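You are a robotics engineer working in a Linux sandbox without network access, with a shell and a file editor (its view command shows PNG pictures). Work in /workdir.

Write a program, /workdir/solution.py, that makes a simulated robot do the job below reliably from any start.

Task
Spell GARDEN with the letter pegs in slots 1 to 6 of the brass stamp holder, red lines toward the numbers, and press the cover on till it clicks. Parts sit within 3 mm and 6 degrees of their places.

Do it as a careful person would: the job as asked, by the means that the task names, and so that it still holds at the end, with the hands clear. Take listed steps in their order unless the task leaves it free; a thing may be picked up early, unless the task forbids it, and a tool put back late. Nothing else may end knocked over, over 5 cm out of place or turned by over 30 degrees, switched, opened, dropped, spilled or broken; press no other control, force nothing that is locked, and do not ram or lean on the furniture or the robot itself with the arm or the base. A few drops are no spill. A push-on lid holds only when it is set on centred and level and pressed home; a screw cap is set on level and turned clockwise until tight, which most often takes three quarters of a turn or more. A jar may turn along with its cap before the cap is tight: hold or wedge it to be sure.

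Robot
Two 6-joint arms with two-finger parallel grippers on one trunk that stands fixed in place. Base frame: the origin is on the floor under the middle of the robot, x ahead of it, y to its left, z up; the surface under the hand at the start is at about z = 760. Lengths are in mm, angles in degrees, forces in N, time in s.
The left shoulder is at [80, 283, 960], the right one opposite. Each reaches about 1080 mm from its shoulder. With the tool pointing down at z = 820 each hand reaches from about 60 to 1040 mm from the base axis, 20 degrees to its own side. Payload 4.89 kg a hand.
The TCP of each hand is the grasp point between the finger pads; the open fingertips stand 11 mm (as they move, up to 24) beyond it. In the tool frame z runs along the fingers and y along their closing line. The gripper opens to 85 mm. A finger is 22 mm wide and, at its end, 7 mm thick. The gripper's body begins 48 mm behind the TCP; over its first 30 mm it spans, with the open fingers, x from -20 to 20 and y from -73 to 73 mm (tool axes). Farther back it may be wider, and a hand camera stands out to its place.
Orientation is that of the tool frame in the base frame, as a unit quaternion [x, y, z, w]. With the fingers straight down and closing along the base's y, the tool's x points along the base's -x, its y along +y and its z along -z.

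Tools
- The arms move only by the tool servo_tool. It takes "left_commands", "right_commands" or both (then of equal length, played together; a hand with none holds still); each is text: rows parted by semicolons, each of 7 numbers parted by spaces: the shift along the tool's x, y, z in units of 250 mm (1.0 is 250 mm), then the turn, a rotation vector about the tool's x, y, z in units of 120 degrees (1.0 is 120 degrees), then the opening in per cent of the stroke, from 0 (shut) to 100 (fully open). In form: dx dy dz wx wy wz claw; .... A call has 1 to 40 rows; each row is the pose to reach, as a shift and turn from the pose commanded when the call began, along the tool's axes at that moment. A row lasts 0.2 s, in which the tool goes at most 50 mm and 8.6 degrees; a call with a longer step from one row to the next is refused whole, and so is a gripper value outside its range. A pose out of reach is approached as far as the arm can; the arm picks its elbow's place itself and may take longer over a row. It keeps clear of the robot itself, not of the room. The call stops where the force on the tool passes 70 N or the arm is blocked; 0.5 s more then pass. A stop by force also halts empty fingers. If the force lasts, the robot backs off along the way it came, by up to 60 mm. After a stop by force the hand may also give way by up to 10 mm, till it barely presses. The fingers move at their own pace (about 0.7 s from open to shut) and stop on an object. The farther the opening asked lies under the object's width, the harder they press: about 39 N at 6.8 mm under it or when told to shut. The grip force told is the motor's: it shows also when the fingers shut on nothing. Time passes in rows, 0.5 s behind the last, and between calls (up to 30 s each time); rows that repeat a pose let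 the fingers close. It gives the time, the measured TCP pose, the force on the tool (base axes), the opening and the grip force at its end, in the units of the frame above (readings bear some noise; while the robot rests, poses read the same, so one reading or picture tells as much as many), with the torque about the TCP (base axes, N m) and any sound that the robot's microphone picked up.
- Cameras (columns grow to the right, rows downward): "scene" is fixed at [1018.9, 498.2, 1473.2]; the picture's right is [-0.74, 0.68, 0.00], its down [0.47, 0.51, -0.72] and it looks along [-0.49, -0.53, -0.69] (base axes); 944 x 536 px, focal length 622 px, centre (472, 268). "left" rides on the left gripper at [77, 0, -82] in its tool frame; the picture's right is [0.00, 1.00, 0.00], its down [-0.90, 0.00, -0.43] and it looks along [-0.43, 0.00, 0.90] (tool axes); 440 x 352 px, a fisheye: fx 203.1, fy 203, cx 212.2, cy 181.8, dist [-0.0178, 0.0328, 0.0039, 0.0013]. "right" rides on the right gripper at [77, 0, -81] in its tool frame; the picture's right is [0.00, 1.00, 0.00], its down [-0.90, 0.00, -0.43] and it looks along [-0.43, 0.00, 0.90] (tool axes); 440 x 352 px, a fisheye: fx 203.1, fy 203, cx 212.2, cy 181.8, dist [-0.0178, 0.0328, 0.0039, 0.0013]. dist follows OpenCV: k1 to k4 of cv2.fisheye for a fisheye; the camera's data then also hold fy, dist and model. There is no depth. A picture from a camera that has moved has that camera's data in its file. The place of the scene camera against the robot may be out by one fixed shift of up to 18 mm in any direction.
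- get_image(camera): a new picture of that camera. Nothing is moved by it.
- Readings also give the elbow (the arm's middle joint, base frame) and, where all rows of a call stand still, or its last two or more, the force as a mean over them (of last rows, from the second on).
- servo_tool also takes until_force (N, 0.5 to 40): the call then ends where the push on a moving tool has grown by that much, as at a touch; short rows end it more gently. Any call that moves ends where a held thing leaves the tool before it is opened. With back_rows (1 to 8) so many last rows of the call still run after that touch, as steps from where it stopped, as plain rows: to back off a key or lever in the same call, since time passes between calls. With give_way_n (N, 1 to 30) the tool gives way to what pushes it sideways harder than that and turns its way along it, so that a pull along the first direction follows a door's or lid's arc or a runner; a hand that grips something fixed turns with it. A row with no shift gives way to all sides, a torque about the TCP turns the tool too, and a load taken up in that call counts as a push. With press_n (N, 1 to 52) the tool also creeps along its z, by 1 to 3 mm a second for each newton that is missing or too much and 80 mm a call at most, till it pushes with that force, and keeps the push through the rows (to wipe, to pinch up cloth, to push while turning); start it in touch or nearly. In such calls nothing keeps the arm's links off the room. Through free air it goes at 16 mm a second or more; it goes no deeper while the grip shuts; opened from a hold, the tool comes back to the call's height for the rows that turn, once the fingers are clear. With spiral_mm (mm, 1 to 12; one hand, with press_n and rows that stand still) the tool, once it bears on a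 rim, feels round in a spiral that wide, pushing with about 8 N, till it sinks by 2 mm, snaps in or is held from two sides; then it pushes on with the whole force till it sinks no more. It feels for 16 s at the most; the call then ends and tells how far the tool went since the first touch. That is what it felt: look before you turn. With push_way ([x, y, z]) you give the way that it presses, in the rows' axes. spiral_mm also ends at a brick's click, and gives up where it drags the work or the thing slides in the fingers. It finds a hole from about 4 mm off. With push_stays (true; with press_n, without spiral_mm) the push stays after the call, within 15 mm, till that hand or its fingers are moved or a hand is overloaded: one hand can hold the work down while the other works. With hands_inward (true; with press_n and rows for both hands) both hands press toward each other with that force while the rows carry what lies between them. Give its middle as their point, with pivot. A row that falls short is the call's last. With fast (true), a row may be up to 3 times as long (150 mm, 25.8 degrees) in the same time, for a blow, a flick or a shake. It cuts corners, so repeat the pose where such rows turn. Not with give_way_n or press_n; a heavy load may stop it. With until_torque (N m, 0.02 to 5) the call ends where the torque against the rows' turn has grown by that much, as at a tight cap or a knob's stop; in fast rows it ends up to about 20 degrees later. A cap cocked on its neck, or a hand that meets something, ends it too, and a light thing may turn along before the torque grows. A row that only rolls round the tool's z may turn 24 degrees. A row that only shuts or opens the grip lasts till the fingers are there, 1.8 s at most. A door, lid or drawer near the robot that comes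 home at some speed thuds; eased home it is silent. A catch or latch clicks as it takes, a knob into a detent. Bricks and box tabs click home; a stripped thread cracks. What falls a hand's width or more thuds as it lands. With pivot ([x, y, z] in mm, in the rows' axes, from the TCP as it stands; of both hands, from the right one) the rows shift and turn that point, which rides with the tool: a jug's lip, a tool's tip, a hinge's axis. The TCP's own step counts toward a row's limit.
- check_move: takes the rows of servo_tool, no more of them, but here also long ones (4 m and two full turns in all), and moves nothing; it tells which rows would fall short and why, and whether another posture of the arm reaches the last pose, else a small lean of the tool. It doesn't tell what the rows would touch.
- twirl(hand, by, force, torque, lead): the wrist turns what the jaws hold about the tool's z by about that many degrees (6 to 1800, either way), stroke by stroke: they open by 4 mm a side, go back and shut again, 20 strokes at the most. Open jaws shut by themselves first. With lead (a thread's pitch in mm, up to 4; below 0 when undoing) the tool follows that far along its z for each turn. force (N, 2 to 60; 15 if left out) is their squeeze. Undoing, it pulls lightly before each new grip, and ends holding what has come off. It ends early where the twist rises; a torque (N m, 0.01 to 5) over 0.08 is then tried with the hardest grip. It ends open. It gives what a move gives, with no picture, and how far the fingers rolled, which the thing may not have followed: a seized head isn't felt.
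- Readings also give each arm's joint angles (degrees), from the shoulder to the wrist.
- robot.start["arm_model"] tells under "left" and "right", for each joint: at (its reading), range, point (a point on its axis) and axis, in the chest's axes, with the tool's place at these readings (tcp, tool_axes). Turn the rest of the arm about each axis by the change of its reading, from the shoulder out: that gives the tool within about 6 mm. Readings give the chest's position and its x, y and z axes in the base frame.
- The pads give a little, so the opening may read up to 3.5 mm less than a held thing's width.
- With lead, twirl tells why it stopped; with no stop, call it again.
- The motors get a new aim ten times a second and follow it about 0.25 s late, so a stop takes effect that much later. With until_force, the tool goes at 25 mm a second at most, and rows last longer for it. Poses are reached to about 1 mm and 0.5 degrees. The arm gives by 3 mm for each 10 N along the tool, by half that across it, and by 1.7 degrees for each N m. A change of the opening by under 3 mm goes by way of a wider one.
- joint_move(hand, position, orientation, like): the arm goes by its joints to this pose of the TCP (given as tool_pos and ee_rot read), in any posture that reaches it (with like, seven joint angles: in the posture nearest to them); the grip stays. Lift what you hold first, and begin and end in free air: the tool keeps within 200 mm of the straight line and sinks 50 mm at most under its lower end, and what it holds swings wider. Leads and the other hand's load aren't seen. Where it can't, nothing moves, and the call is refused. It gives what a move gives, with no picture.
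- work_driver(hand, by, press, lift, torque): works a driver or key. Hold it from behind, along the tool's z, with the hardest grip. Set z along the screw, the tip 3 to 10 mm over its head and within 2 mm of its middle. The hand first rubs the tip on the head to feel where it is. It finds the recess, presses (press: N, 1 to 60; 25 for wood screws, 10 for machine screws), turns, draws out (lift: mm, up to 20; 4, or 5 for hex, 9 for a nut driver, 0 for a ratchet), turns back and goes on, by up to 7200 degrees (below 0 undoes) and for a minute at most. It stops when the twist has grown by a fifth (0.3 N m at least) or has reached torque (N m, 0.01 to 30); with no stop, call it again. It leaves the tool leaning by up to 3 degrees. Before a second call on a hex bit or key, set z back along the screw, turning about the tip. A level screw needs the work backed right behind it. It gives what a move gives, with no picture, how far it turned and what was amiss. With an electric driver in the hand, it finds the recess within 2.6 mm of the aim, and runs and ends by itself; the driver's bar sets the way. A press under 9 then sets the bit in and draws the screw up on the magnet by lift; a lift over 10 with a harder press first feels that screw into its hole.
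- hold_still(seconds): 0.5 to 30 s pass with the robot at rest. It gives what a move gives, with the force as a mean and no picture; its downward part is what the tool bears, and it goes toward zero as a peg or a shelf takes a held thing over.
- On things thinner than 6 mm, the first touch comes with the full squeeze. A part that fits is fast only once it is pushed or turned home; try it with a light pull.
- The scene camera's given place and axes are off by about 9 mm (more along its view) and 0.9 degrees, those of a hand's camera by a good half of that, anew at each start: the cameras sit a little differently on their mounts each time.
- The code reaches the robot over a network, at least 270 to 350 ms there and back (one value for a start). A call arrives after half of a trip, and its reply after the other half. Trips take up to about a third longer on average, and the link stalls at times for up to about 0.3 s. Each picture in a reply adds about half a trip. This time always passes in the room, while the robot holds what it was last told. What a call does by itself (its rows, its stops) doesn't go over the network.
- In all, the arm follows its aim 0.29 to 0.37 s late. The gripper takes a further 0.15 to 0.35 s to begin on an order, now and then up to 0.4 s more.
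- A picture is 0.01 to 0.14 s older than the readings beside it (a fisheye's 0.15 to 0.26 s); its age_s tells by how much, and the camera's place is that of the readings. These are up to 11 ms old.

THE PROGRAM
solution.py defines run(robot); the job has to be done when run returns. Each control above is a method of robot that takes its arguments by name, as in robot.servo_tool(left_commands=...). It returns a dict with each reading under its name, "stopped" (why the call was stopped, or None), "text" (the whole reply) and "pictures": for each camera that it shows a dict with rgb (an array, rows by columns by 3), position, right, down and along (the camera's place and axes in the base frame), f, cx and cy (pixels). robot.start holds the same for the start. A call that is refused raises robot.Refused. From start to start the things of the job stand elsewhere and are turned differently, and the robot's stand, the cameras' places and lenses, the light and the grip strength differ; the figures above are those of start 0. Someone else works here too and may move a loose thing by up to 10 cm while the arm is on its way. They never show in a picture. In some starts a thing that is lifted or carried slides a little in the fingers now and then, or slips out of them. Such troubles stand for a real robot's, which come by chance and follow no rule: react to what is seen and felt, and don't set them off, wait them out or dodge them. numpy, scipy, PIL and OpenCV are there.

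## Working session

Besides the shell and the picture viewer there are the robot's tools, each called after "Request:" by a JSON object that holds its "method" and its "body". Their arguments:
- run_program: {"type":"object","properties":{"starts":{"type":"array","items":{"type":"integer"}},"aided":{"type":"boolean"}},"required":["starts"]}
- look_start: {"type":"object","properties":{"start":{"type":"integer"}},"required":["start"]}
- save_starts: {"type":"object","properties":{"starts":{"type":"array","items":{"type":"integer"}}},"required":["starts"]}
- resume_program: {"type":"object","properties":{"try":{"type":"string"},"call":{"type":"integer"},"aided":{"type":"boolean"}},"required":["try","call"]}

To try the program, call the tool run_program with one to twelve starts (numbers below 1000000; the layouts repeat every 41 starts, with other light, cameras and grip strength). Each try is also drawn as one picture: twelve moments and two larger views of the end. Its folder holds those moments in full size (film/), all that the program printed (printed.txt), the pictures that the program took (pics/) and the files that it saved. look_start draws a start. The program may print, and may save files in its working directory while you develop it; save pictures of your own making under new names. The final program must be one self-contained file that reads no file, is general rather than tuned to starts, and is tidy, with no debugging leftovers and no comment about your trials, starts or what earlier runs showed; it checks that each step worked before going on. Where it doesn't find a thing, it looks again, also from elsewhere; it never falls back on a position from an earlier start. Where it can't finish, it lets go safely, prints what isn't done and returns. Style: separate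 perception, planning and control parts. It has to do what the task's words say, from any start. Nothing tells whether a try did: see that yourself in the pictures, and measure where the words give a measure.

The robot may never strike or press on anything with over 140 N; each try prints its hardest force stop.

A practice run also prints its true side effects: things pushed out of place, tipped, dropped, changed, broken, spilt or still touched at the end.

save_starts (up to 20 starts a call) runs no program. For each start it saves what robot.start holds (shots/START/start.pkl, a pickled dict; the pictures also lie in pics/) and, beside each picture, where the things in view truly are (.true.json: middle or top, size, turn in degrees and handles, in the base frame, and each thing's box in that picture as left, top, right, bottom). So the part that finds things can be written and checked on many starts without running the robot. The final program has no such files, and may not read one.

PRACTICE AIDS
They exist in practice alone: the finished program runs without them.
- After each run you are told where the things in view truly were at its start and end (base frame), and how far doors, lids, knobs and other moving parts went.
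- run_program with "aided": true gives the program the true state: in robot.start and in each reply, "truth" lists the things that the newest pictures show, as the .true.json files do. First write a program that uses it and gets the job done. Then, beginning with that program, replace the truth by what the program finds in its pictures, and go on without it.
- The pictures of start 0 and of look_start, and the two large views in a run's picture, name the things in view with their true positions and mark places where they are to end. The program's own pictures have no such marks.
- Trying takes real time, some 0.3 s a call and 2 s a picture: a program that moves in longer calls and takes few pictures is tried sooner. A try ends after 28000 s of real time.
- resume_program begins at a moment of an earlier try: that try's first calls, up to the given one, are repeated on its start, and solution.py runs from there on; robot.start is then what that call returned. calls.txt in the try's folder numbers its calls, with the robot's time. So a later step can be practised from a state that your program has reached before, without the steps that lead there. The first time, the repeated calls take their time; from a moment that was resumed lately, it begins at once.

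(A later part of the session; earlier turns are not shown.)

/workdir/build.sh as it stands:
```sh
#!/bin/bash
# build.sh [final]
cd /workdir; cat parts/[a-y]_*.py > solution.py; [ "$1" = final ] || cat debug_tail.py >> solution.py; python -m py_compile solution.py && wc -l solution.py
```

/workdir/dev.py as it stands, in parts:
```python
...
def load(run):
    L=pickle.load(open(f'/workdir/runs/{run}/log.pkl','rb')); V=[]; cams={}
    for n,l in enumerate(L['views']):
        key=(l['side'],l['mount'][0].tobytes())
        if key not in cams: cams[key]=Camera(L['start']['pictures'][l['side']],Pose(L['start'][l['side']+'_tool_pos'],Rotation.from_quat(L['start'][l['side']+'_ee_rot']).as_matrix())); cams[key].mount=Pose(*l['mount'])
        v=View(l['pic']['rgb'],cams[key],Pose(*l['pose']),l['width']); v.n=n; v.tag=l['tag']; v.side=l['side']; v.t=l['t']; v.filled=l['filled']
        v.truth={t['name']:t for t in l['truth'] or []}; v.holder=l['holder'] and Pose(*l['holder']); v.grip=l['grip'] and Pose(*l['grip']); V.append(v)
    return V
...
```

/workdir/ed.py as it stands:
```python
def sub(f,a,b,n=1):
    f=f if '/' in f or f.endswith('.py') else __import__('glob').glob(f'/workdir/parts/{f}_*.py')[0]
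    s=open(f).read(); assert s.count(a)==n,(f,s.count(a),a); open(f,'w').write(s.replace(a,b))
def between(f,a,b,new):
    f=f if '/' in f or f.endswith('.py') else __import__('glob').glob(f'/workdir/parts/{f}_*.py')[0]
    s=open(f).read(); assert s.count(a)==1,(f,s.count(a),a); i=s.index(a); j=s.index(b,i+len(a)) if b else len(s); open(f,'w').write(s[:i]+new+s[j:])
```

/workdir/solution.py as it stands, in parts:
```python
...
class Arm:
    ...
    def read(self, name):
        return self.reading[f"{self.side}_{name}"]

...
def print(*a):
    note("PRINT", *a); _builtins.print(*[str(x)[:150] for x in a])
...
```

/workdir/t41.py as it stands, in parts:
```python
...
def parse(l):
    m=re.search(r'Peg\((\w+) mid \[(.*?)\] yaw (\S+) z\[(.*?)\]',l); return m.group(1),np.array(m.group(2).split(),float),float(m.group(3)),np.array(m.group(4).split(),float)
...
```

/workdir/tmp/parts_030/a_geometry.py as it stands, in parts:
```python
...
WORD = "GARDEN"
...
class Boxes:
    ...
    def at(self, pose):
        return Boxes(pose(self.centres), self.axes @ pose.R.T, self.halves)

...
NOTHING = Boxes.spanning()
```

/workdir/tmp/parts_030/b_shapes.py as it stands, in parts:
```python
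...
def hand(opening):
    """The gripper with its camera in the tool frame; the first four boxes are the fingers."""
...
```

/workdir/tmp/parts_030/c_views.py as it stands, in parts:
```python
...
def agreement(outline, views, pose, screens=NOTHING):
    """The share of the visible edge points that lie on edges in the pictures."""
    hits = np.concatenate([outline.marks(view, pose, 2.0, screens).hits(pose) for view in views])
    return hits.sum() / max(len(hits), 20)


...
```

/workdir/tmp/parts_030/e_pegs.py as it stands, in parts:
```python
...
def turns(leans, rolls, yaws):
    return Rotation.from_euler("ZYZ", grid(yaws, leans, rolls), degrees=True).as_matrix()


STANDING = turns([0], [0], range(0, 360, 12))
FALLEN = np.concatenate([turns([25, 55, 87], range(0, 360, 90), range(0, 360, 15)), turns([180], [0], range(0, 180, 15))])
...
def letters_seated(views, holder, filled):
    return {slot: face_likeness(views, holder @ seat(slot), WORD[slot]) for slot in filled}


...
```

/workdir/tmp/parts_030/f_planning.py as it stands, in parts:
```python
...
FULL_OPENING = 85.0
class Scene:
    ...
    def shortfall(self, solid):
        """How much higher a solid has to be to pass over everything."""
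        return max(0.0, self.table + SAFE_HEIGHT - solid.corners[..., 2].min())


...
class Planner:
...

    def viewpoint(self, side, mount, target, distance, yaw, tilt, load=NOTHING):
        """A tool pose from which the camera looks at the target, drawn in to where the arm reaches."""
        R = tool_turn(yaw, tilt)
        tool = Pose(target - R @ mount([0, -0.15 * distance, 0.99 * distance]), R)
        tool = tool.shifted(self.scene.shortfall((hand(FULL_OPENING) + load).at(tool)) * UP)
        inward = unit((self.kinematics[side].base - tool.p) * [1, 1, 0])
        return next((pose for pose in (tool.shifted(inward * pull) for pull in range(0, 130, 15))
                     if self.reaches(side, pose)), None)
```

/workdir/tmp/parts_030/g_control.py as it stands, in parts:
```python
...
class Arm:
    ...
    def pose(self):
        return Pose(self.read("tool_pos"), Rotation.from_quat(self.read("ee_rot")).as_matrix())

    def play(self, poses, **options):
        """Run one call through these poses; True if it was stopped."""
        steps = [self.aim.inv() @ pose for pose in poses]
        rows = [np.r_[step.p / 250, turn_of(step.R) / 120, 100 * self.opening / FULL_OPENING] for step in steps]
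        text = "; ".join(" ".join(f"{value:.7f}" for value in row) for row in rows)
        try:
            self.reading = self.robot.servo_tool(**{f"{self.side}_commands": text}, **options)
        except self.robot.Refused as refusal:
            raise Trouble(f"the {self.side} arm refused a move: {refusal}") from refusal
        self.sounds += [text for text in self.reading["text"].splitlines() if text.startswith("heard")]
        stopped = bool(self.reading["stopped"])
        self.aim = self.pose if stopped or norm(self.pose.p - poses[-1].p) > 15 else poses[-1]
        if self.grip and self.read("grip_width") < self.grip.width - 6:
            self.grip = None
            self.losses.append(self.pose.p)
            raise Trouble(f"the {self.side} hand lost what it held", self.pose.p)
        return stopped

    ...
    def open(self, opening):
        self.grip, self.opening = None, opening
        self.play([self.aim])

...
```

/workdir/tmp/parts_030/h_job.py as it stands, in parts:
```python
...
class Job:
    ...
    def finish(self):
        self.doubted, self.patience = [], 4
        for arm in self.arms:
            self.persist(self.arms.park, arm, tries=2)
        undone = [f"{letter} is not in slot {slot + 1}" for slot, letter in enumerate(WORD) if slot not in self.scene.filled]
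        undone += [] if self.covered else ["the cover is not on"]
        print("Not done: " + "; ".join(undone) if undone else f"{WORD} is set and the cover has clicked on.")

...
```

View /workdir/runs/030_start78/film.png

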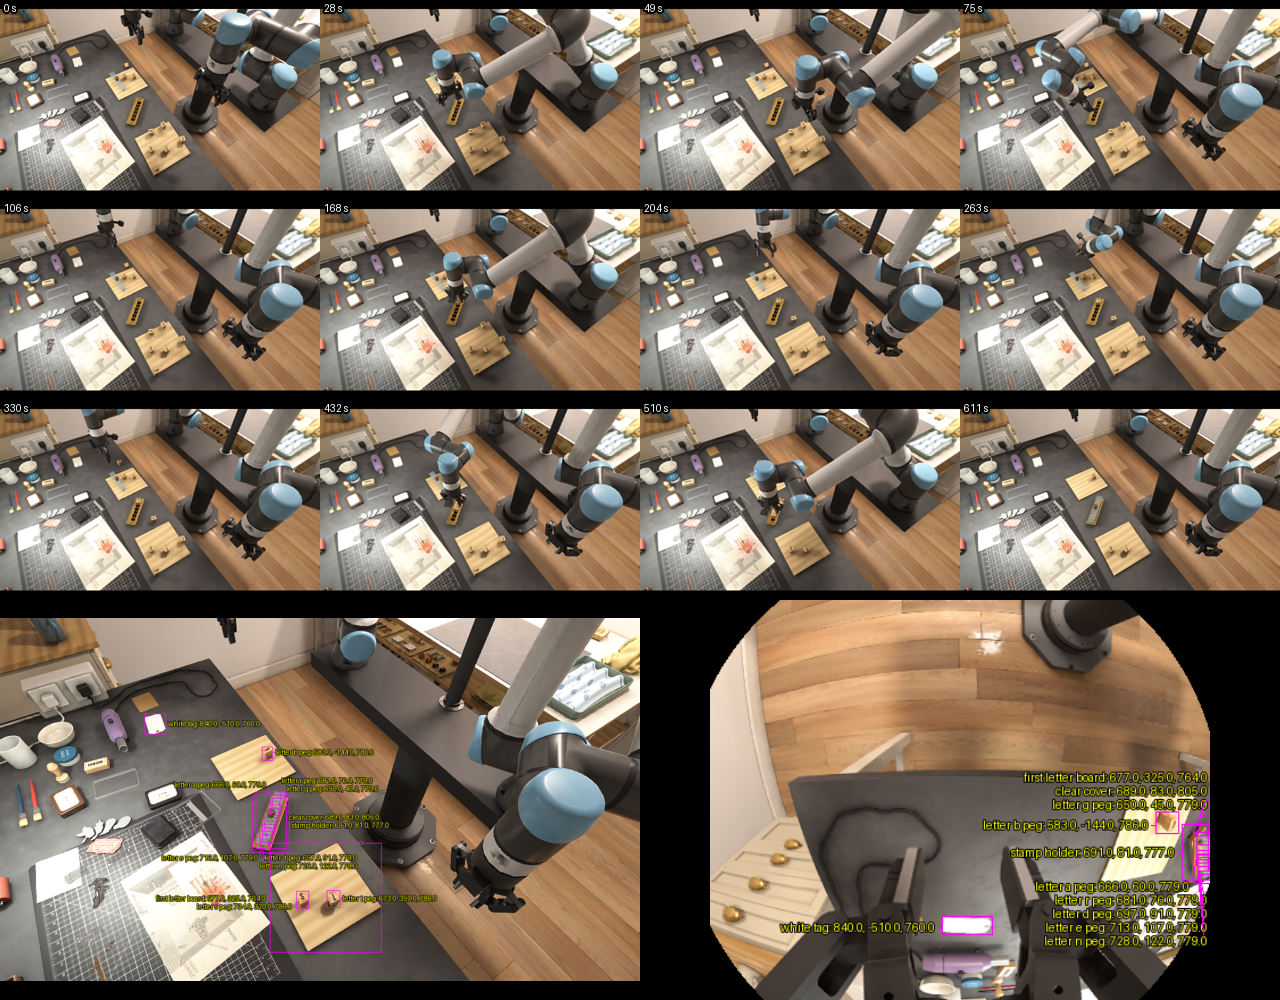

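```bash
cd /workdir && python - <<'P'
from ed import *
sub('g','''            self.grip = None
            self.losses.append(self.pose.p)
''','''            self.losses.append(self.pose.p)
            self.open(self.grip.width)
''')
sub('f','def viewpoint(self, side, mount, target, distance, yaw, tilt, load=NOTHING):','def viewpoint(self, side, mount, target, distance, yaw, tilt):')
sub('f','self.scene.shortfall((hand(FULL_OPENING) + load).at(tool))','self.scene.shortfall(hand(FULL_OPENING).at(tool))')
P
cat parts/c_views.py
```

```text
# ======================================================================================
# Perception: pictures and the fitting of shapes to them
# ======================================================================================

class Camera:
    """A hand's fisheye camera; mount is its pose in the tool frame."""

    FIELD = 60.0

    def __init__(self, picture, tool):
        axes = np.array([picture["right"], picture["down"], picture["along"]]).T
        self.given_mount = tool.inv() @ Pose(picture["position"], Rotation.from_matrix(axes).as_matrix())
        self.mount = self.given_mount
        self.focal = np.array([picture["f"], picture["fy"]], np.float32)
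        self.centre = np.array([picture["cx"], picture["cy"]], np.float32)
        self.dist = np.array(picture["dist"], np.float32)
        rows, columns = picture["rgb"].shape[:2]
        self.rays = self.directions(grid(range(rows), range(columns))[:, ::-1]).reshape(rows, columns, 3)
        self.field = np.pad(np.float32(self.rays[3:-3, 3:-3, 2] > np.cos(np.radians(self.FIELD))), 3)

    def spread(self, angle):
        k, square = self.dist, angle * angle
        return angle * (1 + square * (k[0] + square * (k[1] + square * (k[2] + square * k[3]))))

    def pixels(self, points):
        radius = np.sqrt(points[..., 0] ** 2 + points[..., 1] ** 2) + 1e-6
        scale = self.spread(np.arctan2(radius, points[..., 2])) / radius
        return points[..., :2] * scale[..., None] * self.focal + self.centre

    def directions(self, pixels):
        flat = (pixels - self.centre) / self.focal
        angles = np.linspace(0, np.pi / 2, 400)
        angle = np.interp(norm(flat), self.spread(angles), angles)[..., None]
        return np.concatenate([unit(flat) * np.sin(angle), np.cos(angle)], -1)


def sample(image, pixels):
    """The image's values at these (column, row) places; zero outside it."""
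    places = pixels.reshape(-1, 2).astype(np.float32)
    padded = np.resize(places, (len(places) // 512 + 1, 512, 2))
    values = cv2.remap(image, padded, None, cv2.INTER_LINEAR).reshape((-1,) + image.shape[2:])
    return values[:len(places)].reshape(pixels.shape[:-1] + image.shape[2:])


def blurred(image, sigma):
    return cv2.GaussianBlur(image, (0, 0), sigma)


def ramp(value, low, high):
    """0 at low, 1 at high, level beyond them."""
    return np.clip((value - low) / (high - low), 0, 1)


def tint(rgb, weights):
    """A mix of the colour channels, as a share of the brightness."""
    return rgb @ np.float32(weights) / (rgb.max(-1) + 30)


REDNESS, WARMTH, YELLOWNESS, BLUENESS = (1, -2, 1), (1, 0, -1), (0, 1, -1), (-1, 0.6, 0.4)


class View:
    """A picture from a hand, with the tool's pose and opening at that time."""

    def __init__(self, rgb, camera, tool, opening):
        self.camera, self.tool, self.gripper = camera, tool, hand(round(opening))[:7].grown(0.5)
        self.rgb = self.balanced(rgb.astype(np.float32))

    @staticmethod
    def balanced(rgb):
        """Take out the colour cast: the table and the gripper are grey."""
        greyish = (np.ptp(rgb, axis=2) < 0.25 * rgb.max(2)) & (rgb.max(2) > 30) & (rgb.max(2) < 170)
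        if greyish.sum() < 500:
            return rgb
        cast = np.median(rgb[greyish] / rgb[greyish].mean(1, keepdims=True), axis=0)
        return np.minimum(rgb * (cast.max() / cast), 255)

    @property
    def eye(self):
        return self.tool @ self.camera.mount

    def project(self, points, mount=None):
        eye = self.eye if mount is None else self.tool @ mount
        return self.camera.pixels((points - eye.p.astype(points.dtype)) @ eye.R.astype(points.dtype))

    def ray(self, pixel):
        return self.eye.R @ self.camera.directions(np.asarray(pixel, float))

    def meet(self, pixel, z):
        """Where the pixel's ray comes to this height."""
        ray = self.ray(pixel)
        return self.eye.p + ray * (z - self.eye.p[2]) / min(ray[2], -0.05)

    @cached_property
    def open_field(self):
        """1 where the picture shows the room, 0 where it shows the hand or the lens's rim."""
        mount, rays = self.camera.mount, self.camera.rays[::2, ::2]
        hidden = self.gripper.hide(mount.p, mount(300 * rays.reshape(-1, 3))).reshape(rays.shape[:2])
        return cv2.resize(np.float32(~hidden), self.rgb.shape[1::-1]) * self.camera.field

    @cached_property
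    def cues(self):
        """Per pixel: how wooden, how red, how green-bright, and whether the room shows."""
        redness = tint(blurred(self.rgb, 0.7), REDNESS)
        around = (cv2.medianBlur(np.uint8(np.clip(128 + 250 * redness, 0, 255)), 15) - np.float32(128)) / 250
        red = ramp(redness - np.clip(around, -0.15, 0.1), 0.02, 0.25)
        wooden = ramp(tint(self.rgb, WARMTH), 0.04, 0.14) * ramp(redness, 0.3, 0.15)
        wooden = np.maximum(wooden, 0.7 * ramp(self.rgb[..., 0], 240, 252))
        return np.dstack([wooden, red, blurred(self.rgb[..., 1], 0.8), self.open_field])

    @cached_property
    def slopes(self):
        """Per pixel: the gradients of brightness and of warmth, along columns and rows."""
        rgb = blurred(self.rgb, 1.0)
        layers = [np.log(rgb[..., 1] + 25), 2 * tint(rgb, WARMTH)]
        return np.dstack([slope for layer in layers for slope in np.gradient(layer)[::-1]])

    def grain(self, point):
        """The size of a pixel at this point."""
        return norm(point - self.eye.p) / self.camera.focal[0]

    def shows(self, points, screens=NOTHING):
        hidden = (self.gripper.at(self.tool) + screens).hide(self.eye.p, points)
        return (sample(self.camera.field, self.project(points)) > 0.9) & ~hidden

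    def level_patch(self, z):
        """A square of points at this height over which the view looks; rows run along x."""
        ticks = np.arange(-240, 240, 2.5)
        return grid(ticks, ticks, [0]).reshape(len(ticks), -1, 3) + self.meet((self.camera.centre[0], 130), z)

    def colours_at(self, points):
        pixels = self.project(points)
        return sample(blurred(self.rgb, 0.8), pixels), sample(self.open_field, pixels) > 0.9


def best_views(views, point, count):
    """The views that show a point closest."""
    near = point + grid((-12, 12), (-12, 12), [0])
    return sorted((view for view in views if view.shows(near).all()), key=lambda view: view.grain(point))[:count]


class Outline:
    """Points on a thing's edges, and the rule by which an edge shows in a picture.

    Each point has a tangent and the normals of the two faces that meet there. contrast
    rates the step between the colours just inside and just outside the edge.
    """

    def __init__(self, edges, spacing, contrast, rim_only=False, solid=NOTHING):
        rows = []
        for a, b, one, two in np.array(edges, float):
            count = max(1, round(norm(b - a) / spacing))
            rows += [(a + (b - a) * (i + 1) / (count + 1), unit(b - a), one, two) for i in range(count)]
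        self.points, self.tangents, self.one, self.two = np.array(rows).transpose(1, 0, 2)
        self.contrast, self.rim_only, self.solid = contrast, rim_only, solid.grown(-0.3)

    def marks(self, view, pose, reach, screens=NOTHING):
        """Look across each visible edge point for the edge, up to reach pixels away."""
        eye = pose.inv()(view.eye.p)
        one, two = (np.sum((eye - self.points) * normal, 1) > 0 for normal in (self.one, self.two))
        seen = (one ^ two if self.rim_only else one | two) & ~self.solid.hide(eye, self.points)
        seen &= view.shows(pose(self.points), screens + view.gripper.grown(2.0).at(view.tool))
        points, tangents = self.points[seen], self.tangents[seen]
        outward = np.where(one[:, None], self.two, self.one)[seen]
        pixels = view.project(pose(points))
        along = view.project(pose(points + tangents)) - pixels
        across = unit(along[:, ::-1] * [1, -1])
        across *= np.sign(np.sum(across * (view.project(pose(points + outward)) - pixels), 1))[:, None]
        steps = np.arange(-reach - 1.75, reach + 1.76, 0.25)
        places = pixels[:, None] + steps[:, None] * across[:, None]
        colours = np.mean([sample(view.rgb, places + k * along[:, None]) for k in (-1.5, 0, 1.5)], 0)
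        rating, steps = self.contrast(colours[:, :-6], colours[:, 6:]), steps[3:-3]
        best = (rating * (1 - 0.5 * (steps / (reach + 1)) ** 2)).argmax(1)
        peak = rating[np.arange(len(best)), best]
        weight = np.clip(rating - 0.7 * peak[:, None], 0, None) * (np.abs(steps - steps[best, None]) < 1.3)
        offset = weight @ steps / (weight.sum(1) + 1e-6)
        found = (peak > 4) & (np.abs(steps[best]) <= reach)
        return Marks(view, points, pixels + offset[:, None] * across, across, found * ramp(peak, 0, 20))


@dataclass
class Marks:
    """Edge points of a shape and the pixels at which a view shows them."""
    view: View
    points: np.ndarray
    pixels: np.ndarray
    across: np.ndarray
    weight: np.ndarray

    def misses(self, pose, mount=None):
        return np.sum((self.view.project(pose(self.points), mount) - self.pixels) * self.across, 1)

    def __call__(self, pose, mount=None):
        return self.misses(pose, mount) * self.weight / 0.5

    def hits(self, pose):
        return (self.weight > 0) & (np.abs(self.misses(pose)) < 1.0)


def box_edges(solid):
    """The edges of upright boxes, each as (start, end, normal, normal)."""
    edges = []
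    for centre, half in zip(solid.centres, solid.halves):
        for k, (s, t) in itertools.product(range(3), grid((-1, 1), (-1, 1))):
            along, one, two = np.roll(np.eye(3), k, 0) * [[1], [s], [t]]
            middle = centre + (one + two) * half
            edges.append((middle - along * half, middle + along * half, one, two))
    return edges


def settle(residuals, spread, step):
    """Improve a step so that it zeroes the residuals, outliers aside; spread is its likely size."""
    free = np.diag(spread)[np.flatnonzero(spread)]
    x, here = np.linalg.lstsq(free.T, step, rcond=None)[0], residuals(step)
    if not here.any():
        return step
    J = np.transpose([(residuals(step + 0.02 * way) - here) / 0.02 for way in free])
    change = np.zeros(len(free))
    for _ in range(12):
        left = here + J @ change
        weight = 1 / (1 + (left / max(1.0, 2 * np.median(np.abs(left[here != 0])))) ** 2)
        change = -np.linalg.solve(J.T * weight @ J + np.eye(len(free)), J.T * weight @ here + x)
    return step + change @ free


def fit(pose, spread, reaches, measure):
    """Move a pose to agree with the terms that measure(pose, reach) gives, in ever narrower bands.

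    spread is the likely error of the pose: three shifts and three turns, in its own axes.
    """
    def moved(step):
        return pose @ Pose().nudged(step)

    step = np.zeros(6)
    for reach in reaches:
        terms = measure(moved(step), reach)
        step = settle(lambda s: np.concatenate([term(moved(s)) for term in terms]), spread, step)
    return moved(step)


def agreement(outline, views, pose, screens=NOTHING):
    """The share of the visible edge points that lie on edges in the pictures."""
    hits = np.concatenate([outline.marks(view, pose, 2.0, screens).hits(pose) for view in views])
    return hits.sum() / max(len(hits), 20)


def best_match(points, *cues):
    """The level pose that suits all cues best, up to a half turn, and how well.

    A cue is a layer over the points and a pattern, a function of the thing's own x and y.
    """
    ticks = np.arange(-100, 100.1, points[1, 0, 0] - points[0, 0, 0])
    x, y = np.meshgrid(ticks, ticks, indexing="ij")
    scores = []
    for yaw in np.radians(np.arange(0, 180, 3)):
        u, v = x * np.cos(yaw) + y * np.sin(yaw), y * np.cos(yaw) - x * np.sin(yaw)
        scores.append(np.prod([cv2.filter2D(np.float32(layer), -1, np.float32(pattern(u, v))).clip(0)
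                               for layer, pattern in cues], 0))
    turn, row, column = np.unravel_index(np.argmax(scores), np.shape(scores))
    return Pose(points[row, column], rot_z(3 * turn)), scores[turn][row, column] ** (1 / len(cues))


def patch(inside, outside):
    """A pattern that averages over one region and takes off the average over another."""
    return inside / inside.sum() - outside / outside.sum()


def within(u, v, half_u, half_v):
    return (np.abs(u) < half_u) & (np.abs(v) < half_v)
```

```bash
cd /workdir && cat parts/e_pegs.py; ./build.sh final; awk 'length>120{print FILENAME": "FNR": "length}' parts/*.py; python -m pyflakes solution.py 2>&1 | head; python - <<'P'
import re,ast
s=open('/workdir/solution.py').read(); t=ast.parse(s)
names=set()
for n in ast.walk(t):
    if isinstance(n,(ast.FunctionDef,ast.ClassDef)): names.add(n.name)
for n in t.body:
    if isinstance(n,ast.Assign):
        for x in ast.walk(n.targets[0]):
            if isinstance(x,ast.Name): names.add(x.id)
print([n for n in names if len(re.findall(r'\b'+n+r'\b',s))<2])
P
```

```text
# ======================================================================================
# Perception: the pegs
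# ======================================================================================

@dataclass(eq=False)
class Peg:
    """A peg as last seen; letter is None while its face is unread."""
    pose: Pose
    letter: str | None
    likeness: float = 0.0
    evidence: float = 0.0
    examined: bool = False

    @property
    def middle(self):
        return self.pose(PEG_MIDDLE)

    @property
    def solid(self):
        return PEG.at(self.pose)

    @property
    def upright(self):
        return self.pose.R[2, 2] > 0.985


FACE_STEP = 0.75
FACE_X, FACE_Y = FACE_STEP * np.arange(-11, 12), FACE_STEP * np.arange(-15, 16)
FACE_POINTS = grid(FACE_X, FACE_Y, [0])


@lru_cache(maxsize=None)
def print_on(letter):
    """How much the print darkens a peg's face, on a grid four times as fine as FACE_POINTS."""
    if letter is None:
        return np.mean([print_on(each) for each in GLYPHS], 0)
    x, y = np.meshgrid(np.linspace(FACE_X[0], FACE_X[-1], 4 * len(FACE_X) - 3),
                       np.linspace(FACE_Y[0], FACE_Y[-1], 4 * len(FACE_Y) - 3), indexing="ij")
    points, away = np.dstack([x, y - GLYPH_MIDDLE]), np.inf
    for stroke in GLYPHS[letter]:
        for a, b in itertools.pairwise(np.array(stroke, float)):
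            share = np.clip((points - a) @ (b - a) / norm(b - a) ** 2, 0, 1)
            away = np.minimum(away, norm(points - a - share[..., None] * (b - a)))
    ink = ramp(np.maximum(away - GLYPH_STROKE / 2, np.abs(points[..., 1]) - GLYPH_HEIGHT / 2), 0.1, -0.1)
    line = ramp(np.maximum(np.abs(x) - 7.1, np.abs(y - RED_LINE[1]) - 0.8), 0.1, -0.1)
    return np.float32(ink + 0.75 * line)


def expected_face(letter, blur_x, blur_y):
    fine = cv2.GaussianBlur(print_on(letter), (0, 0), sigmaX=4 * blur_y / FACE_STEP, sigmaY=4 * blur_x / FACE_STEP)
    return -fine[::4, ::4].ravel()


def standard(values):
    return unit(values - values.mean(-1, keepdims=True))


class FaceMatch:
    """Compares the face of a peg in one view with the print of a letter, shading aside."""

    def __init__(self, view, pose, screens=NOTHING):
        self.view = view
        seen = view.shows(pose(FACE_POINTS), screens)
        facing = unit(view.eye.p - pose.p) @ pose.R[:, 2]
        self.usable = facing > 0.3 and seen.mean() > 0.8
        if self.usable:
            self.seen = seen
            pixels_per_mm = norm(view.project(pose(np.eye(3)[:2])) - view.project(pose.p))
            self.blur, self.sharpness = 0.9 / pixels_per_mm, np.sqrt(pixels_per_mm.prod())
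            x, y, _ = FACE_POINTS[seen].T
            self.shading = np.linalg.qr(np.c_[np.ones(len(x)), x, y, x * y])[0]

    def detail(self, values):
        return unit(values - self.shading @ (values @ self.shading))

    def observed(self, pose):
        """The print on the face: its brightness as a share of what it would be without the strokes."""
        face = sample(self.view.rgb, self.view.project(pose(FACE_POINTS)))[:, 1].reshape(len(FACE_X), -1) + 5
        blank = cv2.morphologyEx(face, cv2.MORPH_CLOSE, cv2.getStructuringElement(cv2.MORPH_ELLIPSE, (9, 15)))
        return self.detail((face / blank).ravel()[self.seen])

    def likeness(self, pose):
        """The best correlation with each letter, within a small shift."""
        seen = np.array([self.observed(pose @ Pose(shift)) for shift in 0.3 * grid(range(-3, 4), range(-3, 4), [0])])
        return np.array([(seen @ self.expected(letter)).max() for letter in GLYPHS])

    def expected(self, letter):
        return self.detail(expected_face(letter, *self.blur)[self.seen])

    def term(self, letter):
        expected = self.expected(letter)
        return lambda pose: 25 * self.sharpness * (self.observed(pose) - expected)


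def face_matches(views, pose, screens=NOTHING):
    return [match for match in (FaceMatch(view, pose, screens) for view in views) if match.usable]


def read_letter(views, pose, screens=NOTHING):
    """The letter on a peg's face and its likeness, or None where the views leave it in doubt."""
    matches = face_matches(views, pose, screens)
    if not matches:
        return None, 0.0
    likeness = np.average([match.likeness(pose) for match in matches], 0, [match.sharpness ** 4 for match in matches])
    second, best = np.sort(likeness)[-2:]
    sure = best > 0.85 and 1 - second > 1.25 * (1 - best) and max(match.sharpness for match in matches) > 0.55
    return list(GLYPHS)[likeness.argmax()] if sure else None, best


PEG_EDGES = [edge for edge in box_edges(PEG[:1]) + box_edges(PEG[1:]) if np.abs(edge[0][:2]).max() > 12
             or min(edge[0][2], edge[1][2]) < -HEAD_LENGTH]
PEG_OUTLINE = Outline(PEG_EDGES, 4.0, lambda inner, outer: norm(inner - outer) / 1.5, solid=PEG)


def fit_peg(views, pose, letter, spread, reaches=(3, 2, 2), screens=NOTHING):
    def measure(at, reach):
        faces = [match.term(letter) for match in face_matches(views, at, screens)]
        return faces + [PEG_OUTLINE.marks(view, at, reach, screens) for view in views]
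    return fit(pose, spread, reaches, measure)


EDGE_PROBES = np.array([[a + share * (b - a) for share in (0.2, 0.5, 0.8)] for a, b, _, _ in PEG_EDGES])
WOOD_PROBES = np.vstack([grid((-w, w), (-7, 7), z) for w, z in ((10.5, (-4, -14)), (9, (-23, -31)))]
                        + [grid((-5.5, 5.5), (-w, w), z) for w, z in ((13, (-4, -14)), (11, (-23, -31)))])
FOOT_PROBES = grid((-6, 0, 6), (-8, 0, 8), [-PEG_LENGTH])
RIM_PROBES = np.vstack([grid((-9, 9), (-7, 0, 7), [1 - PEG_LENGTH]), grid((-5, 0, 5), (-11, 11), [1 - PEG_LENGTH])])
LINE_PROBES = RED_LINE + grid((-4, 0, 4), [0], [0])
PRINT_CHOICE = np.flatnonzero((np.abs(FACE_POINTS[:, :2] / FACE_STEP % 3) < 0.5).all(1))
PRINT_LOOK = standard(expected_face(None, 1.3, 1.3)[PRINT_CHOICE])


def peg_evidence(view, R, p):
    """How well a view bears out each of many peg poses: above zero for, below zero against."""
    R, p = np.float32(R), np.float32(p)
    eye = np.einsum("ni,nij->nj", np.float32(view.eye.p) - p, R)
    solid = PEG.grown(-0.4)

    def probe(points):
        pixels = view.project(np.float32(points) @ R.transpose(0, 2, 1) + p[:, None])
        cues = sample(view.cues, pixels)
        return pixels, cues, (cues[..., 3] > 0.9) & ~solid.hide(eye[:, None], points)

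    def mean(values, seen):
        return (values * seen).sum(1) / (seen.sum(1) + 1e-3)

    pixels, _, seen = probe(EDGE_PROBES.reshape(-1, 3))
    pixels, seen = pixels.reshape(len(p), -1, 3, 2), seen.reshape(len(p), -1, 3)
    along = pixels[:, :, 2] - pixels[:, :, 0]
    slopes = (sample(view.slopes, pixels) * seen[..., None]).sum(2) / (seen.sum(2)[..., None] + 1e-3)
    steep = norm(slopes[..., 0::2] * unit(along)[..., 1:] - slopes[..., 1::2] * unit(along)[..., :1])
    edges = mean(steep / (steep + 0.05) - 0.4, seen.sum(2) * norm(along))
    _, cues, seen = probe(WOOD_PROBES)
    wood = mean(cues[..., 0] - 1, seen)
    _, cues, seen = probe(RIM_PROBES)
    rim = mean(cues[..., 1] - 0.1, seen) * (R[:, 2, 2] < 0.9)
    facing = unit(eye - PEG_MIDDLE)[:, 2]
    _, cues, seen = probe(FOOT_PROBES)
    foot = mean(cues[..., 1] - 0.6, seen) * ramp(-facing, 0.1, 0.45)
    _, cues, seen = probe(FACE_POINTS[PRINT_CHOICE])
    face = (standard(cues[..., 2]) @ PRINT_LOOK - 0.5) * ramp(seen.mean(1), 0.7, 0.9)
    _, cues, seen = probe(LINE_PROBES)
    face = (face + 0.3 * mean(cues[..., 1] - 0.2, seen)) * ramp(facing, 0.15, 0.5)
    return 3 * edges + 2 * wood + 0.5 * rim + 1.5 * foot + 2 * face


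def evidence_for(views, pose):
    return np.mean([max(peg_evidence(view, pose.R[None], pose.p[None])[0], -0.5) for view in views])


def patches(view, mask, table, least_area, most_area):
    """The patches of a mask that cover so many square mm of a peg, each as (grain, view, middle pixel)."""
    _, _, stats, middles = cv2.connectedComponentsWithStats(np.uint8(mask & (view.open_field > 0.9)))
    spots = []
    for area, pixel in zip(stats[1:, cv2.CC_STAT_AREA], middles[1:]):
        grain = view.grain(view.meet(pixel, table + 25))
        if area >= 4 and least_area < area * grain ** 2 < most_area and grain < 1.8:
            spots.append((grain, view, pixel))
    return spots


def red_spots(view, table):
    """What may be the red line or the red foot of a peg."""
    return patches(view, (view.cues[..., 1] > 0.35) & (view.rgb[..., 0] - view.rgb[..., 2] > 20), table, 6, 700)


def ink_spots(view, table):
    """What may be the letter on a peg: it still shows where glare has bleached the red line."""
    blank = cv2.morphologyEx(view.rgb, cv2.MORPH_CLOSE, cv2.getStructuringElement(cv2.MORPH_ELLIPSE, (9, 9)))
    wooden = (tint(blank, WARMTH) > 0.06) | (blank[..., 0] > 245)
    return patches(view, wooden & (view.rgb[..., 0] < 0.8 * blank[..., 0]), table, 45, 230)


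def turns(leans, rolls, yaws):
    return Rotation.from_euler("ZYZ", grid(yaws, leans, rolls), degrees=True).as_matrix()


STANDING = turns([0], [0], range(0, 360, 12))
FALLEN = np.concatenate([turns([25, 55, 87], range(0, 360, 90), range(0, 360, 15)), turns([180], [0], range(0, 180, 15))])


def guesses(view, pixel, levels, attitudes):
    """Poses of a peg resting on one of these levels that put its letter or one of its red parts at this pixel."""
    eye, ray = view.eye.p, view.ray(pixel)
    lowest = (attitudes[:, 2] @ PEG.corners.reshape(-1, 3).T).min(1)
    rim = RED_FOOT + UP + attitudes[:, 2] * [9, 11, 0]
    facing, standing = -attitudes[..., 2] @ ray, attitudes[:, 2, 2] > 0.95
    R, p = [], []
    for anchor, shown in ((RED_LINE, facing > 0.1), ([0, GLYPH_MIDDLE, 0], standing), (RED_FOOT, facing < -0.1),
                          (rim, (np.abs(facing) < 0.6) & ~standing)):
        arm = np.einsum("nij,nj->ni", attitudes, np.broadcast_to(anchor, rim.shape))
        for level in levels:
            R.append(attitudes[shown])
            p.append((eye + ray * ((level - lowest + arm[:, 2] - eye[2]) / ray[2])[:, None] - arm)[shown])
    return np.concatenate(R), np.concatenate(p)


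def search_peg(views, R, p, spread):
    """The pose best borne out near the guesses, by trying ever smaller random changes."""
    random, score = np.random.default_rng(0), np.zeros(0)
    kept_R, kept_p = R[:0], p[:0]
    for keep, scale in ((12, 1.0), (8, 0.7), (4, 0.5), (2, 0.3), (1, 0.0)):
        score = np.r_[score, np.mean([np.maximum(peg_evidence(view, R, p), -0.5) for view in views], 0)]
        best = np.argsort(-score)[:keep]
        kept_R, kept_p, score = np.r_[kept_R, R][best], np.r_[kept_p, p][best], score[best]
        if score[0] < -0.25:
            break
        parent = np.arange(200) % len(best)
        step = random.normal(size=(200, 6)) * spread * scale
        R = Rotation.from_rotvec(step[:, 3:], degrees=True).as_matrix() @ kept_R[parent]
        p = kept_p[parent] + (kept_R[parent] - R) @ PEG_MIDDLE + step[:, :3]
    return Pose(kept_p[0], kept_R[0]), score[0]


def refine_peg(views, pose, screens=NOTHING, height_doubt=2.0):
    """Fit a peg closely and read it."""
    if pose.R[2, 2] > 0.985:
        pose, spread = Pose(pose.p, rot_z(pose.yaw)), [3, 3, height_doubt, 0, 0, 6]
    else:
        spread = [3, 3, 3, 5, 5, 5]
    pose = fit_peg(views, pose, None, spread, screens=screens)
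    options = [Pose(pose.p, pose.R @ rot_z(turn)) for turn in (0, 180)]
    pose = max(options, key=lambda option: read_letter(views, option, screens)[1])
    pose = fit_peg(views, pose, read_letter(views, pose, screens)[0], spread, (2, 2), screens)
    return Peg(pose, *read_letter(views, pose, screens), evidence_for(views, pose))


def find_pegs(views, table, wanted, holder, filled):
    """The loose pegs in these views, among the places that wanted(point) accepts."""
    red, ink = (sorted((spot for view in views for spot in find(view, table)), key=lambda spot: spot[0])
                for find in (red_spots, ink_spots))
    seated = sum((RED_STRIPE.at(holder @ seat(slot)) for slot in filled), NOTHING)
    pegs = []
    for spots, attitudes, spread in ((red + ink, STANDING, [1.5, 1.5, 0.7, 0, 0, 5]), (red, FALLEN, [2, 2, 1, 4, 4, 7])):
        for _, view, pixel in spots:
            point, sight = view.meet(pixel, table + 25), (view.eye.p, view.meet(pixel, table)[None])
            if not wanted(point) or sum((peg.solid for peg in pegs), seated).grown(3.0).hide(*sight)[0]:
                continue
            levels = [0, BOARD_HEIGHT] + [HOLDER_HEIGHT, PEG_LENGTH] * HOLDER.at(holder).grown(20).hide(*sight).sum()
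            chosen = best_views(views, point, 3) or [view]
            pose, score = search_peg(chosen, *guesses(view, pixel, table + np.array(levels), attitudes), np.array(spread))
            if score > 0.3:
                peg = refine_peg(chosen, pose)
                believed = peg.likeness > 0.85 or attitudes is FALLEN and peg.evidence > 0.6
                believed &= peg.upright or not HOLDER.at(holder).grown(5.0).hold(peg.middle)
                taken = [other.middle for other in pegs] + [(holder @ seat(slot))(PEG_MIDDLE) for slot in filled]
                if believed and all(norm(peg.middle - middle) > 18 for middle in taken):
                    pegs.append(peg)
    return pegs


def confirm_peg(view, peg, table, screens=NOTHING):
    """The peg fitted anew to one close view, or None if it is no longer there."""
    if peg.upright:
        standing = [peg.pose.at_height(level + PEG_LENGTH) for level in (table, table + BOARD_HEIGHT)]
        seen = max((refine_peg([view], pose, screens, 0.0) for pose in standing),
                   key=lambda option: option.likeness - norm(option.middle - peg.middle) / 300)
        seen = seen if seen.letter else refine_peg([view], peg.pose, screens)
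        return seen if seen.letter and norm(seen.middle - peg.middle) < 10 else None
    pose = fit_peg([view], peg.pose, peg.letter, [1, 1, 1, 2, 2, 2], screens=screens)
    evidence = evidence_for([view], pose)
    return Peg(pose, peg.letter, peg.likeness, evidence, peg.examined) if evidence > 0.15 else None


def find_held_peg(view, expected, letter):
    """The pose of a held peg, which may have slid down between the pads; None if it doesn't show its letter."""
    for match in face_matches([view], expected):
        misfit = match.term(letter)
        pose = min((expected @ Pose([0, 0, -slide]) for slide in range(-5, 11)), key=lambda at: norm(misfit(at)))
        pose = fit(pose, [0.15, 0.7, 2, 0, 0, 1], range(3), lambda *_: [misfit])
        if face_likeness([view], pose, letter) > 0.6:
            return pose
    return None


def face_likeness(views, pose, letter):
    """How like this letter the face is in the view that shows it best; zero if none shows it."""
    return max((match.likeness(pose)[list(GLYPHS).index(letter)] for match in face_matches(views, pose)), default=0.0)


def letters_seated(views, holder, filled):
    return {slot: face_likeness(views, holder @ seat(slot), WORD[slot]) for slot in filled}


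def track_holder(view, holder, filled, screens=NOTHING):
    """The holder's pose fitted anew to one view, or None if it has left its place."""
    outline = holder_outline(filled)

    def share(pose):
        return agreement(outline, [view], pose, screens)

    pose = max((fit_outline(outline, [view], holder, [1.5, 1.5, 0, 0, 0, 0.3], reaches, screens)
                for reaches in ((2, 2, 2), (5, 3, 2, 2))), key=share)
    by_whole_slots = max(share(pose @ Pose([SLOT_PITCH * count, 0, 0])) for count in (-2, -1, 1, 2))
    return pose if share(pose) > max(0.65, by_whole_slots - 0.04) else None


def find_holder(view, table, filled):
    """The holder's pose, if this view shows it."""
    body, score = spot_holder(view, table, filled)
    outline, rated = holder_outline(filled), []
    body = fit_outline(HOLDER_BODY, [view], body, [6, 6, 2 if filled else 8, 0, 0, 3], (10, 6, 3, 2))
    for pose in both_ways(body):
        pose = fit_outline(outline, [view], pose, [1, 1, 1, 0, 0, 1], (2, 2))
        letters = letters_seated([view], pose, filled).values()
        rated.append((agreement(outline, [view], pose) + sum(letters) / len(WORD), agreement(outline, [view], pose), pose))
    _, share, pose = max(rated, key=lambda entry: entry[0])
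    return pose.at_height(table + HOLDER_HEIGHT) if score > 0.25 and share > 0.6 else None
1950 solution.py
parts/e_pegs.py: 200: 122
parts/e_pegs.py: 255: 121
parts/e_pegs.py: 262: 122
parts/e_pegs.py: 327: 123
parts/h_job.py: 271: 125
python3.13: No module named pyflakes
['__iter__', '__add__', '__matmul__']
```

```bash
cd /workdir && python - <<'P'
from ed import *
sub('e','''FALLEN = np.concatenate([turns([25, 55, 87], range(0, 360, 90), range(0, 360, 15)), turns([180], [0], range(0, 180, 15))])''',
'''FALLEN = np.concatenate([turns([25, 55, 87], range(0, 360, 90), range(0, 360, 15)),
                         turns([180], [0], range(0, 180, 15))])''')
sub('e','''    for spots, attitudes, spread in ((red + ink, STANDING, [1.5, 1.5, 0.7, 0, 0, 5]), (red, FALLEN, [2, 2, 1, 4, 4, 7])):''',
'''    for spots, attitudes, spread in ((red + ink, STANDING, np.array([1.5, 1.5, 0.7, 0, 0, 5])),
                                     (red, FALLEN, np.array([2, 2, 1, 4, 4, 7]))):''')
sub('e','table + np.array(levels), attitudes), np.array(spread))','table + np.array(levels), attitudes), spread)')
sub('e','''        letters = letters_seated([view], pose, filled).values()
        rated.append((agreement(outline, [view], pose) + sum(letters) / len(WORD), agreement(outline, [view], pose), pose))
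''','''        share, letters = agreement(outline, [view], pose), letters_seated([view], pose, filled)
        rated.append((share + sum(letters.values()) / len(WORD), share, pose))
''')
sub('h','''        undone = [f"{letter} is not in slot {slot + 1}" for slot, letter in enumerate(WORD) if slot not in self.scene.filled]
''','''        undone = [f"{letter} is not in slot {slot + 1}" for slot, letter in enumerate(WORD)
                  if slot not in self.scene.filled]
''')
P
./build.sh; awk 'length>120{print FILENAME": "FNR": "length}' parts/*.py; cp -r parts tmp/parts_031
cat > check.py <<'P'
"""judge aided runs from their last truth: python check.py 031"""
import sys,glob,pickle,numpy as np
for d in sorted(glob.glob(f'/workdir/runs/{sys.argv[1]}*')):
    L=pickle.load(open(d+'/log.pkl','rb')); T={}
    for n,k,r in L['calls']:
        for t in r.get('truth') or []: T[t['name']]=t
    h=T['stamp holder']; a=np.radians(h['yaw']); x=np.array([np.cos(a),np.sin(a)]); y=np.array([-x[1],x[0]]); out=[]
    for i,c in enumerate('garden'):
        t=T[f'letter {c} peg']; e=np.array(t['centre'][:2])-h['centre'][:2]-x*(i-2.5)*22-y*3
        out.append((np.hypot(*e),abs(t['centre'][2]-779),abs((t['yaw']-h['yaw']+180)%360-180)))
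    c=T['clear cover']; m=np.max(out,0)
    print(d[-12:],'pegs xy %.1f z %.0f yaw %.0f'%tuple(m),'cover z',c['centre'][2],'tilt',c['tilt'],'OK' if m[0]<3 and m[1]<2 and m[2]<4 and c['centre'][2]<807 else 'FAIL')
P
python check.py 030
```

```text
2035 solution.py
030_start102 pegs xy 0.9 z 0 yaw 1 cover z 805.0 tilt 0 OK
030_start103 pegs xy 1.0 z 0 yaw 0 cover z 805.0 tilt 0 OK
030_start105 pegs xy 0.7 z 0 yaw 1 cover z 805.0 tilt 0 OK
030_start106 pegs xy 1.0 z 0 yaw 0 cover z 805.0 tilt 0 OK
030_start107 pegs xy 1.0 z 0 yaw 0 cover z 805.0 tilt 0 OK
030_start109 pegs xy 1.0 z 0 yaw 1 cover z 805.0 tilt 0 OK
030_start110 pegs xy 1.0 z 0 yaw 1 cover z 805.0 tilt 0 OK
/030_start77 pegs xy 1.0 z 0 yaw 0 cover z 805.0 tilt 0 OK
/030_start78 pegs xy 1.0 z 0 yaw 1 cover z 805.0 tilt 0 OK
/030_start79 pegs xy 0.7 z 0 yaw 0 cover z 805.0 tilt 0 OK
/030_start80 pegs xy 1.2 z 0 yaw 0 cover z 805.0 tilt 0 OK
/030_start81 pegs xy 0.7 z 0 yaw 0 cover z 805.0 tilt 0 OK
```

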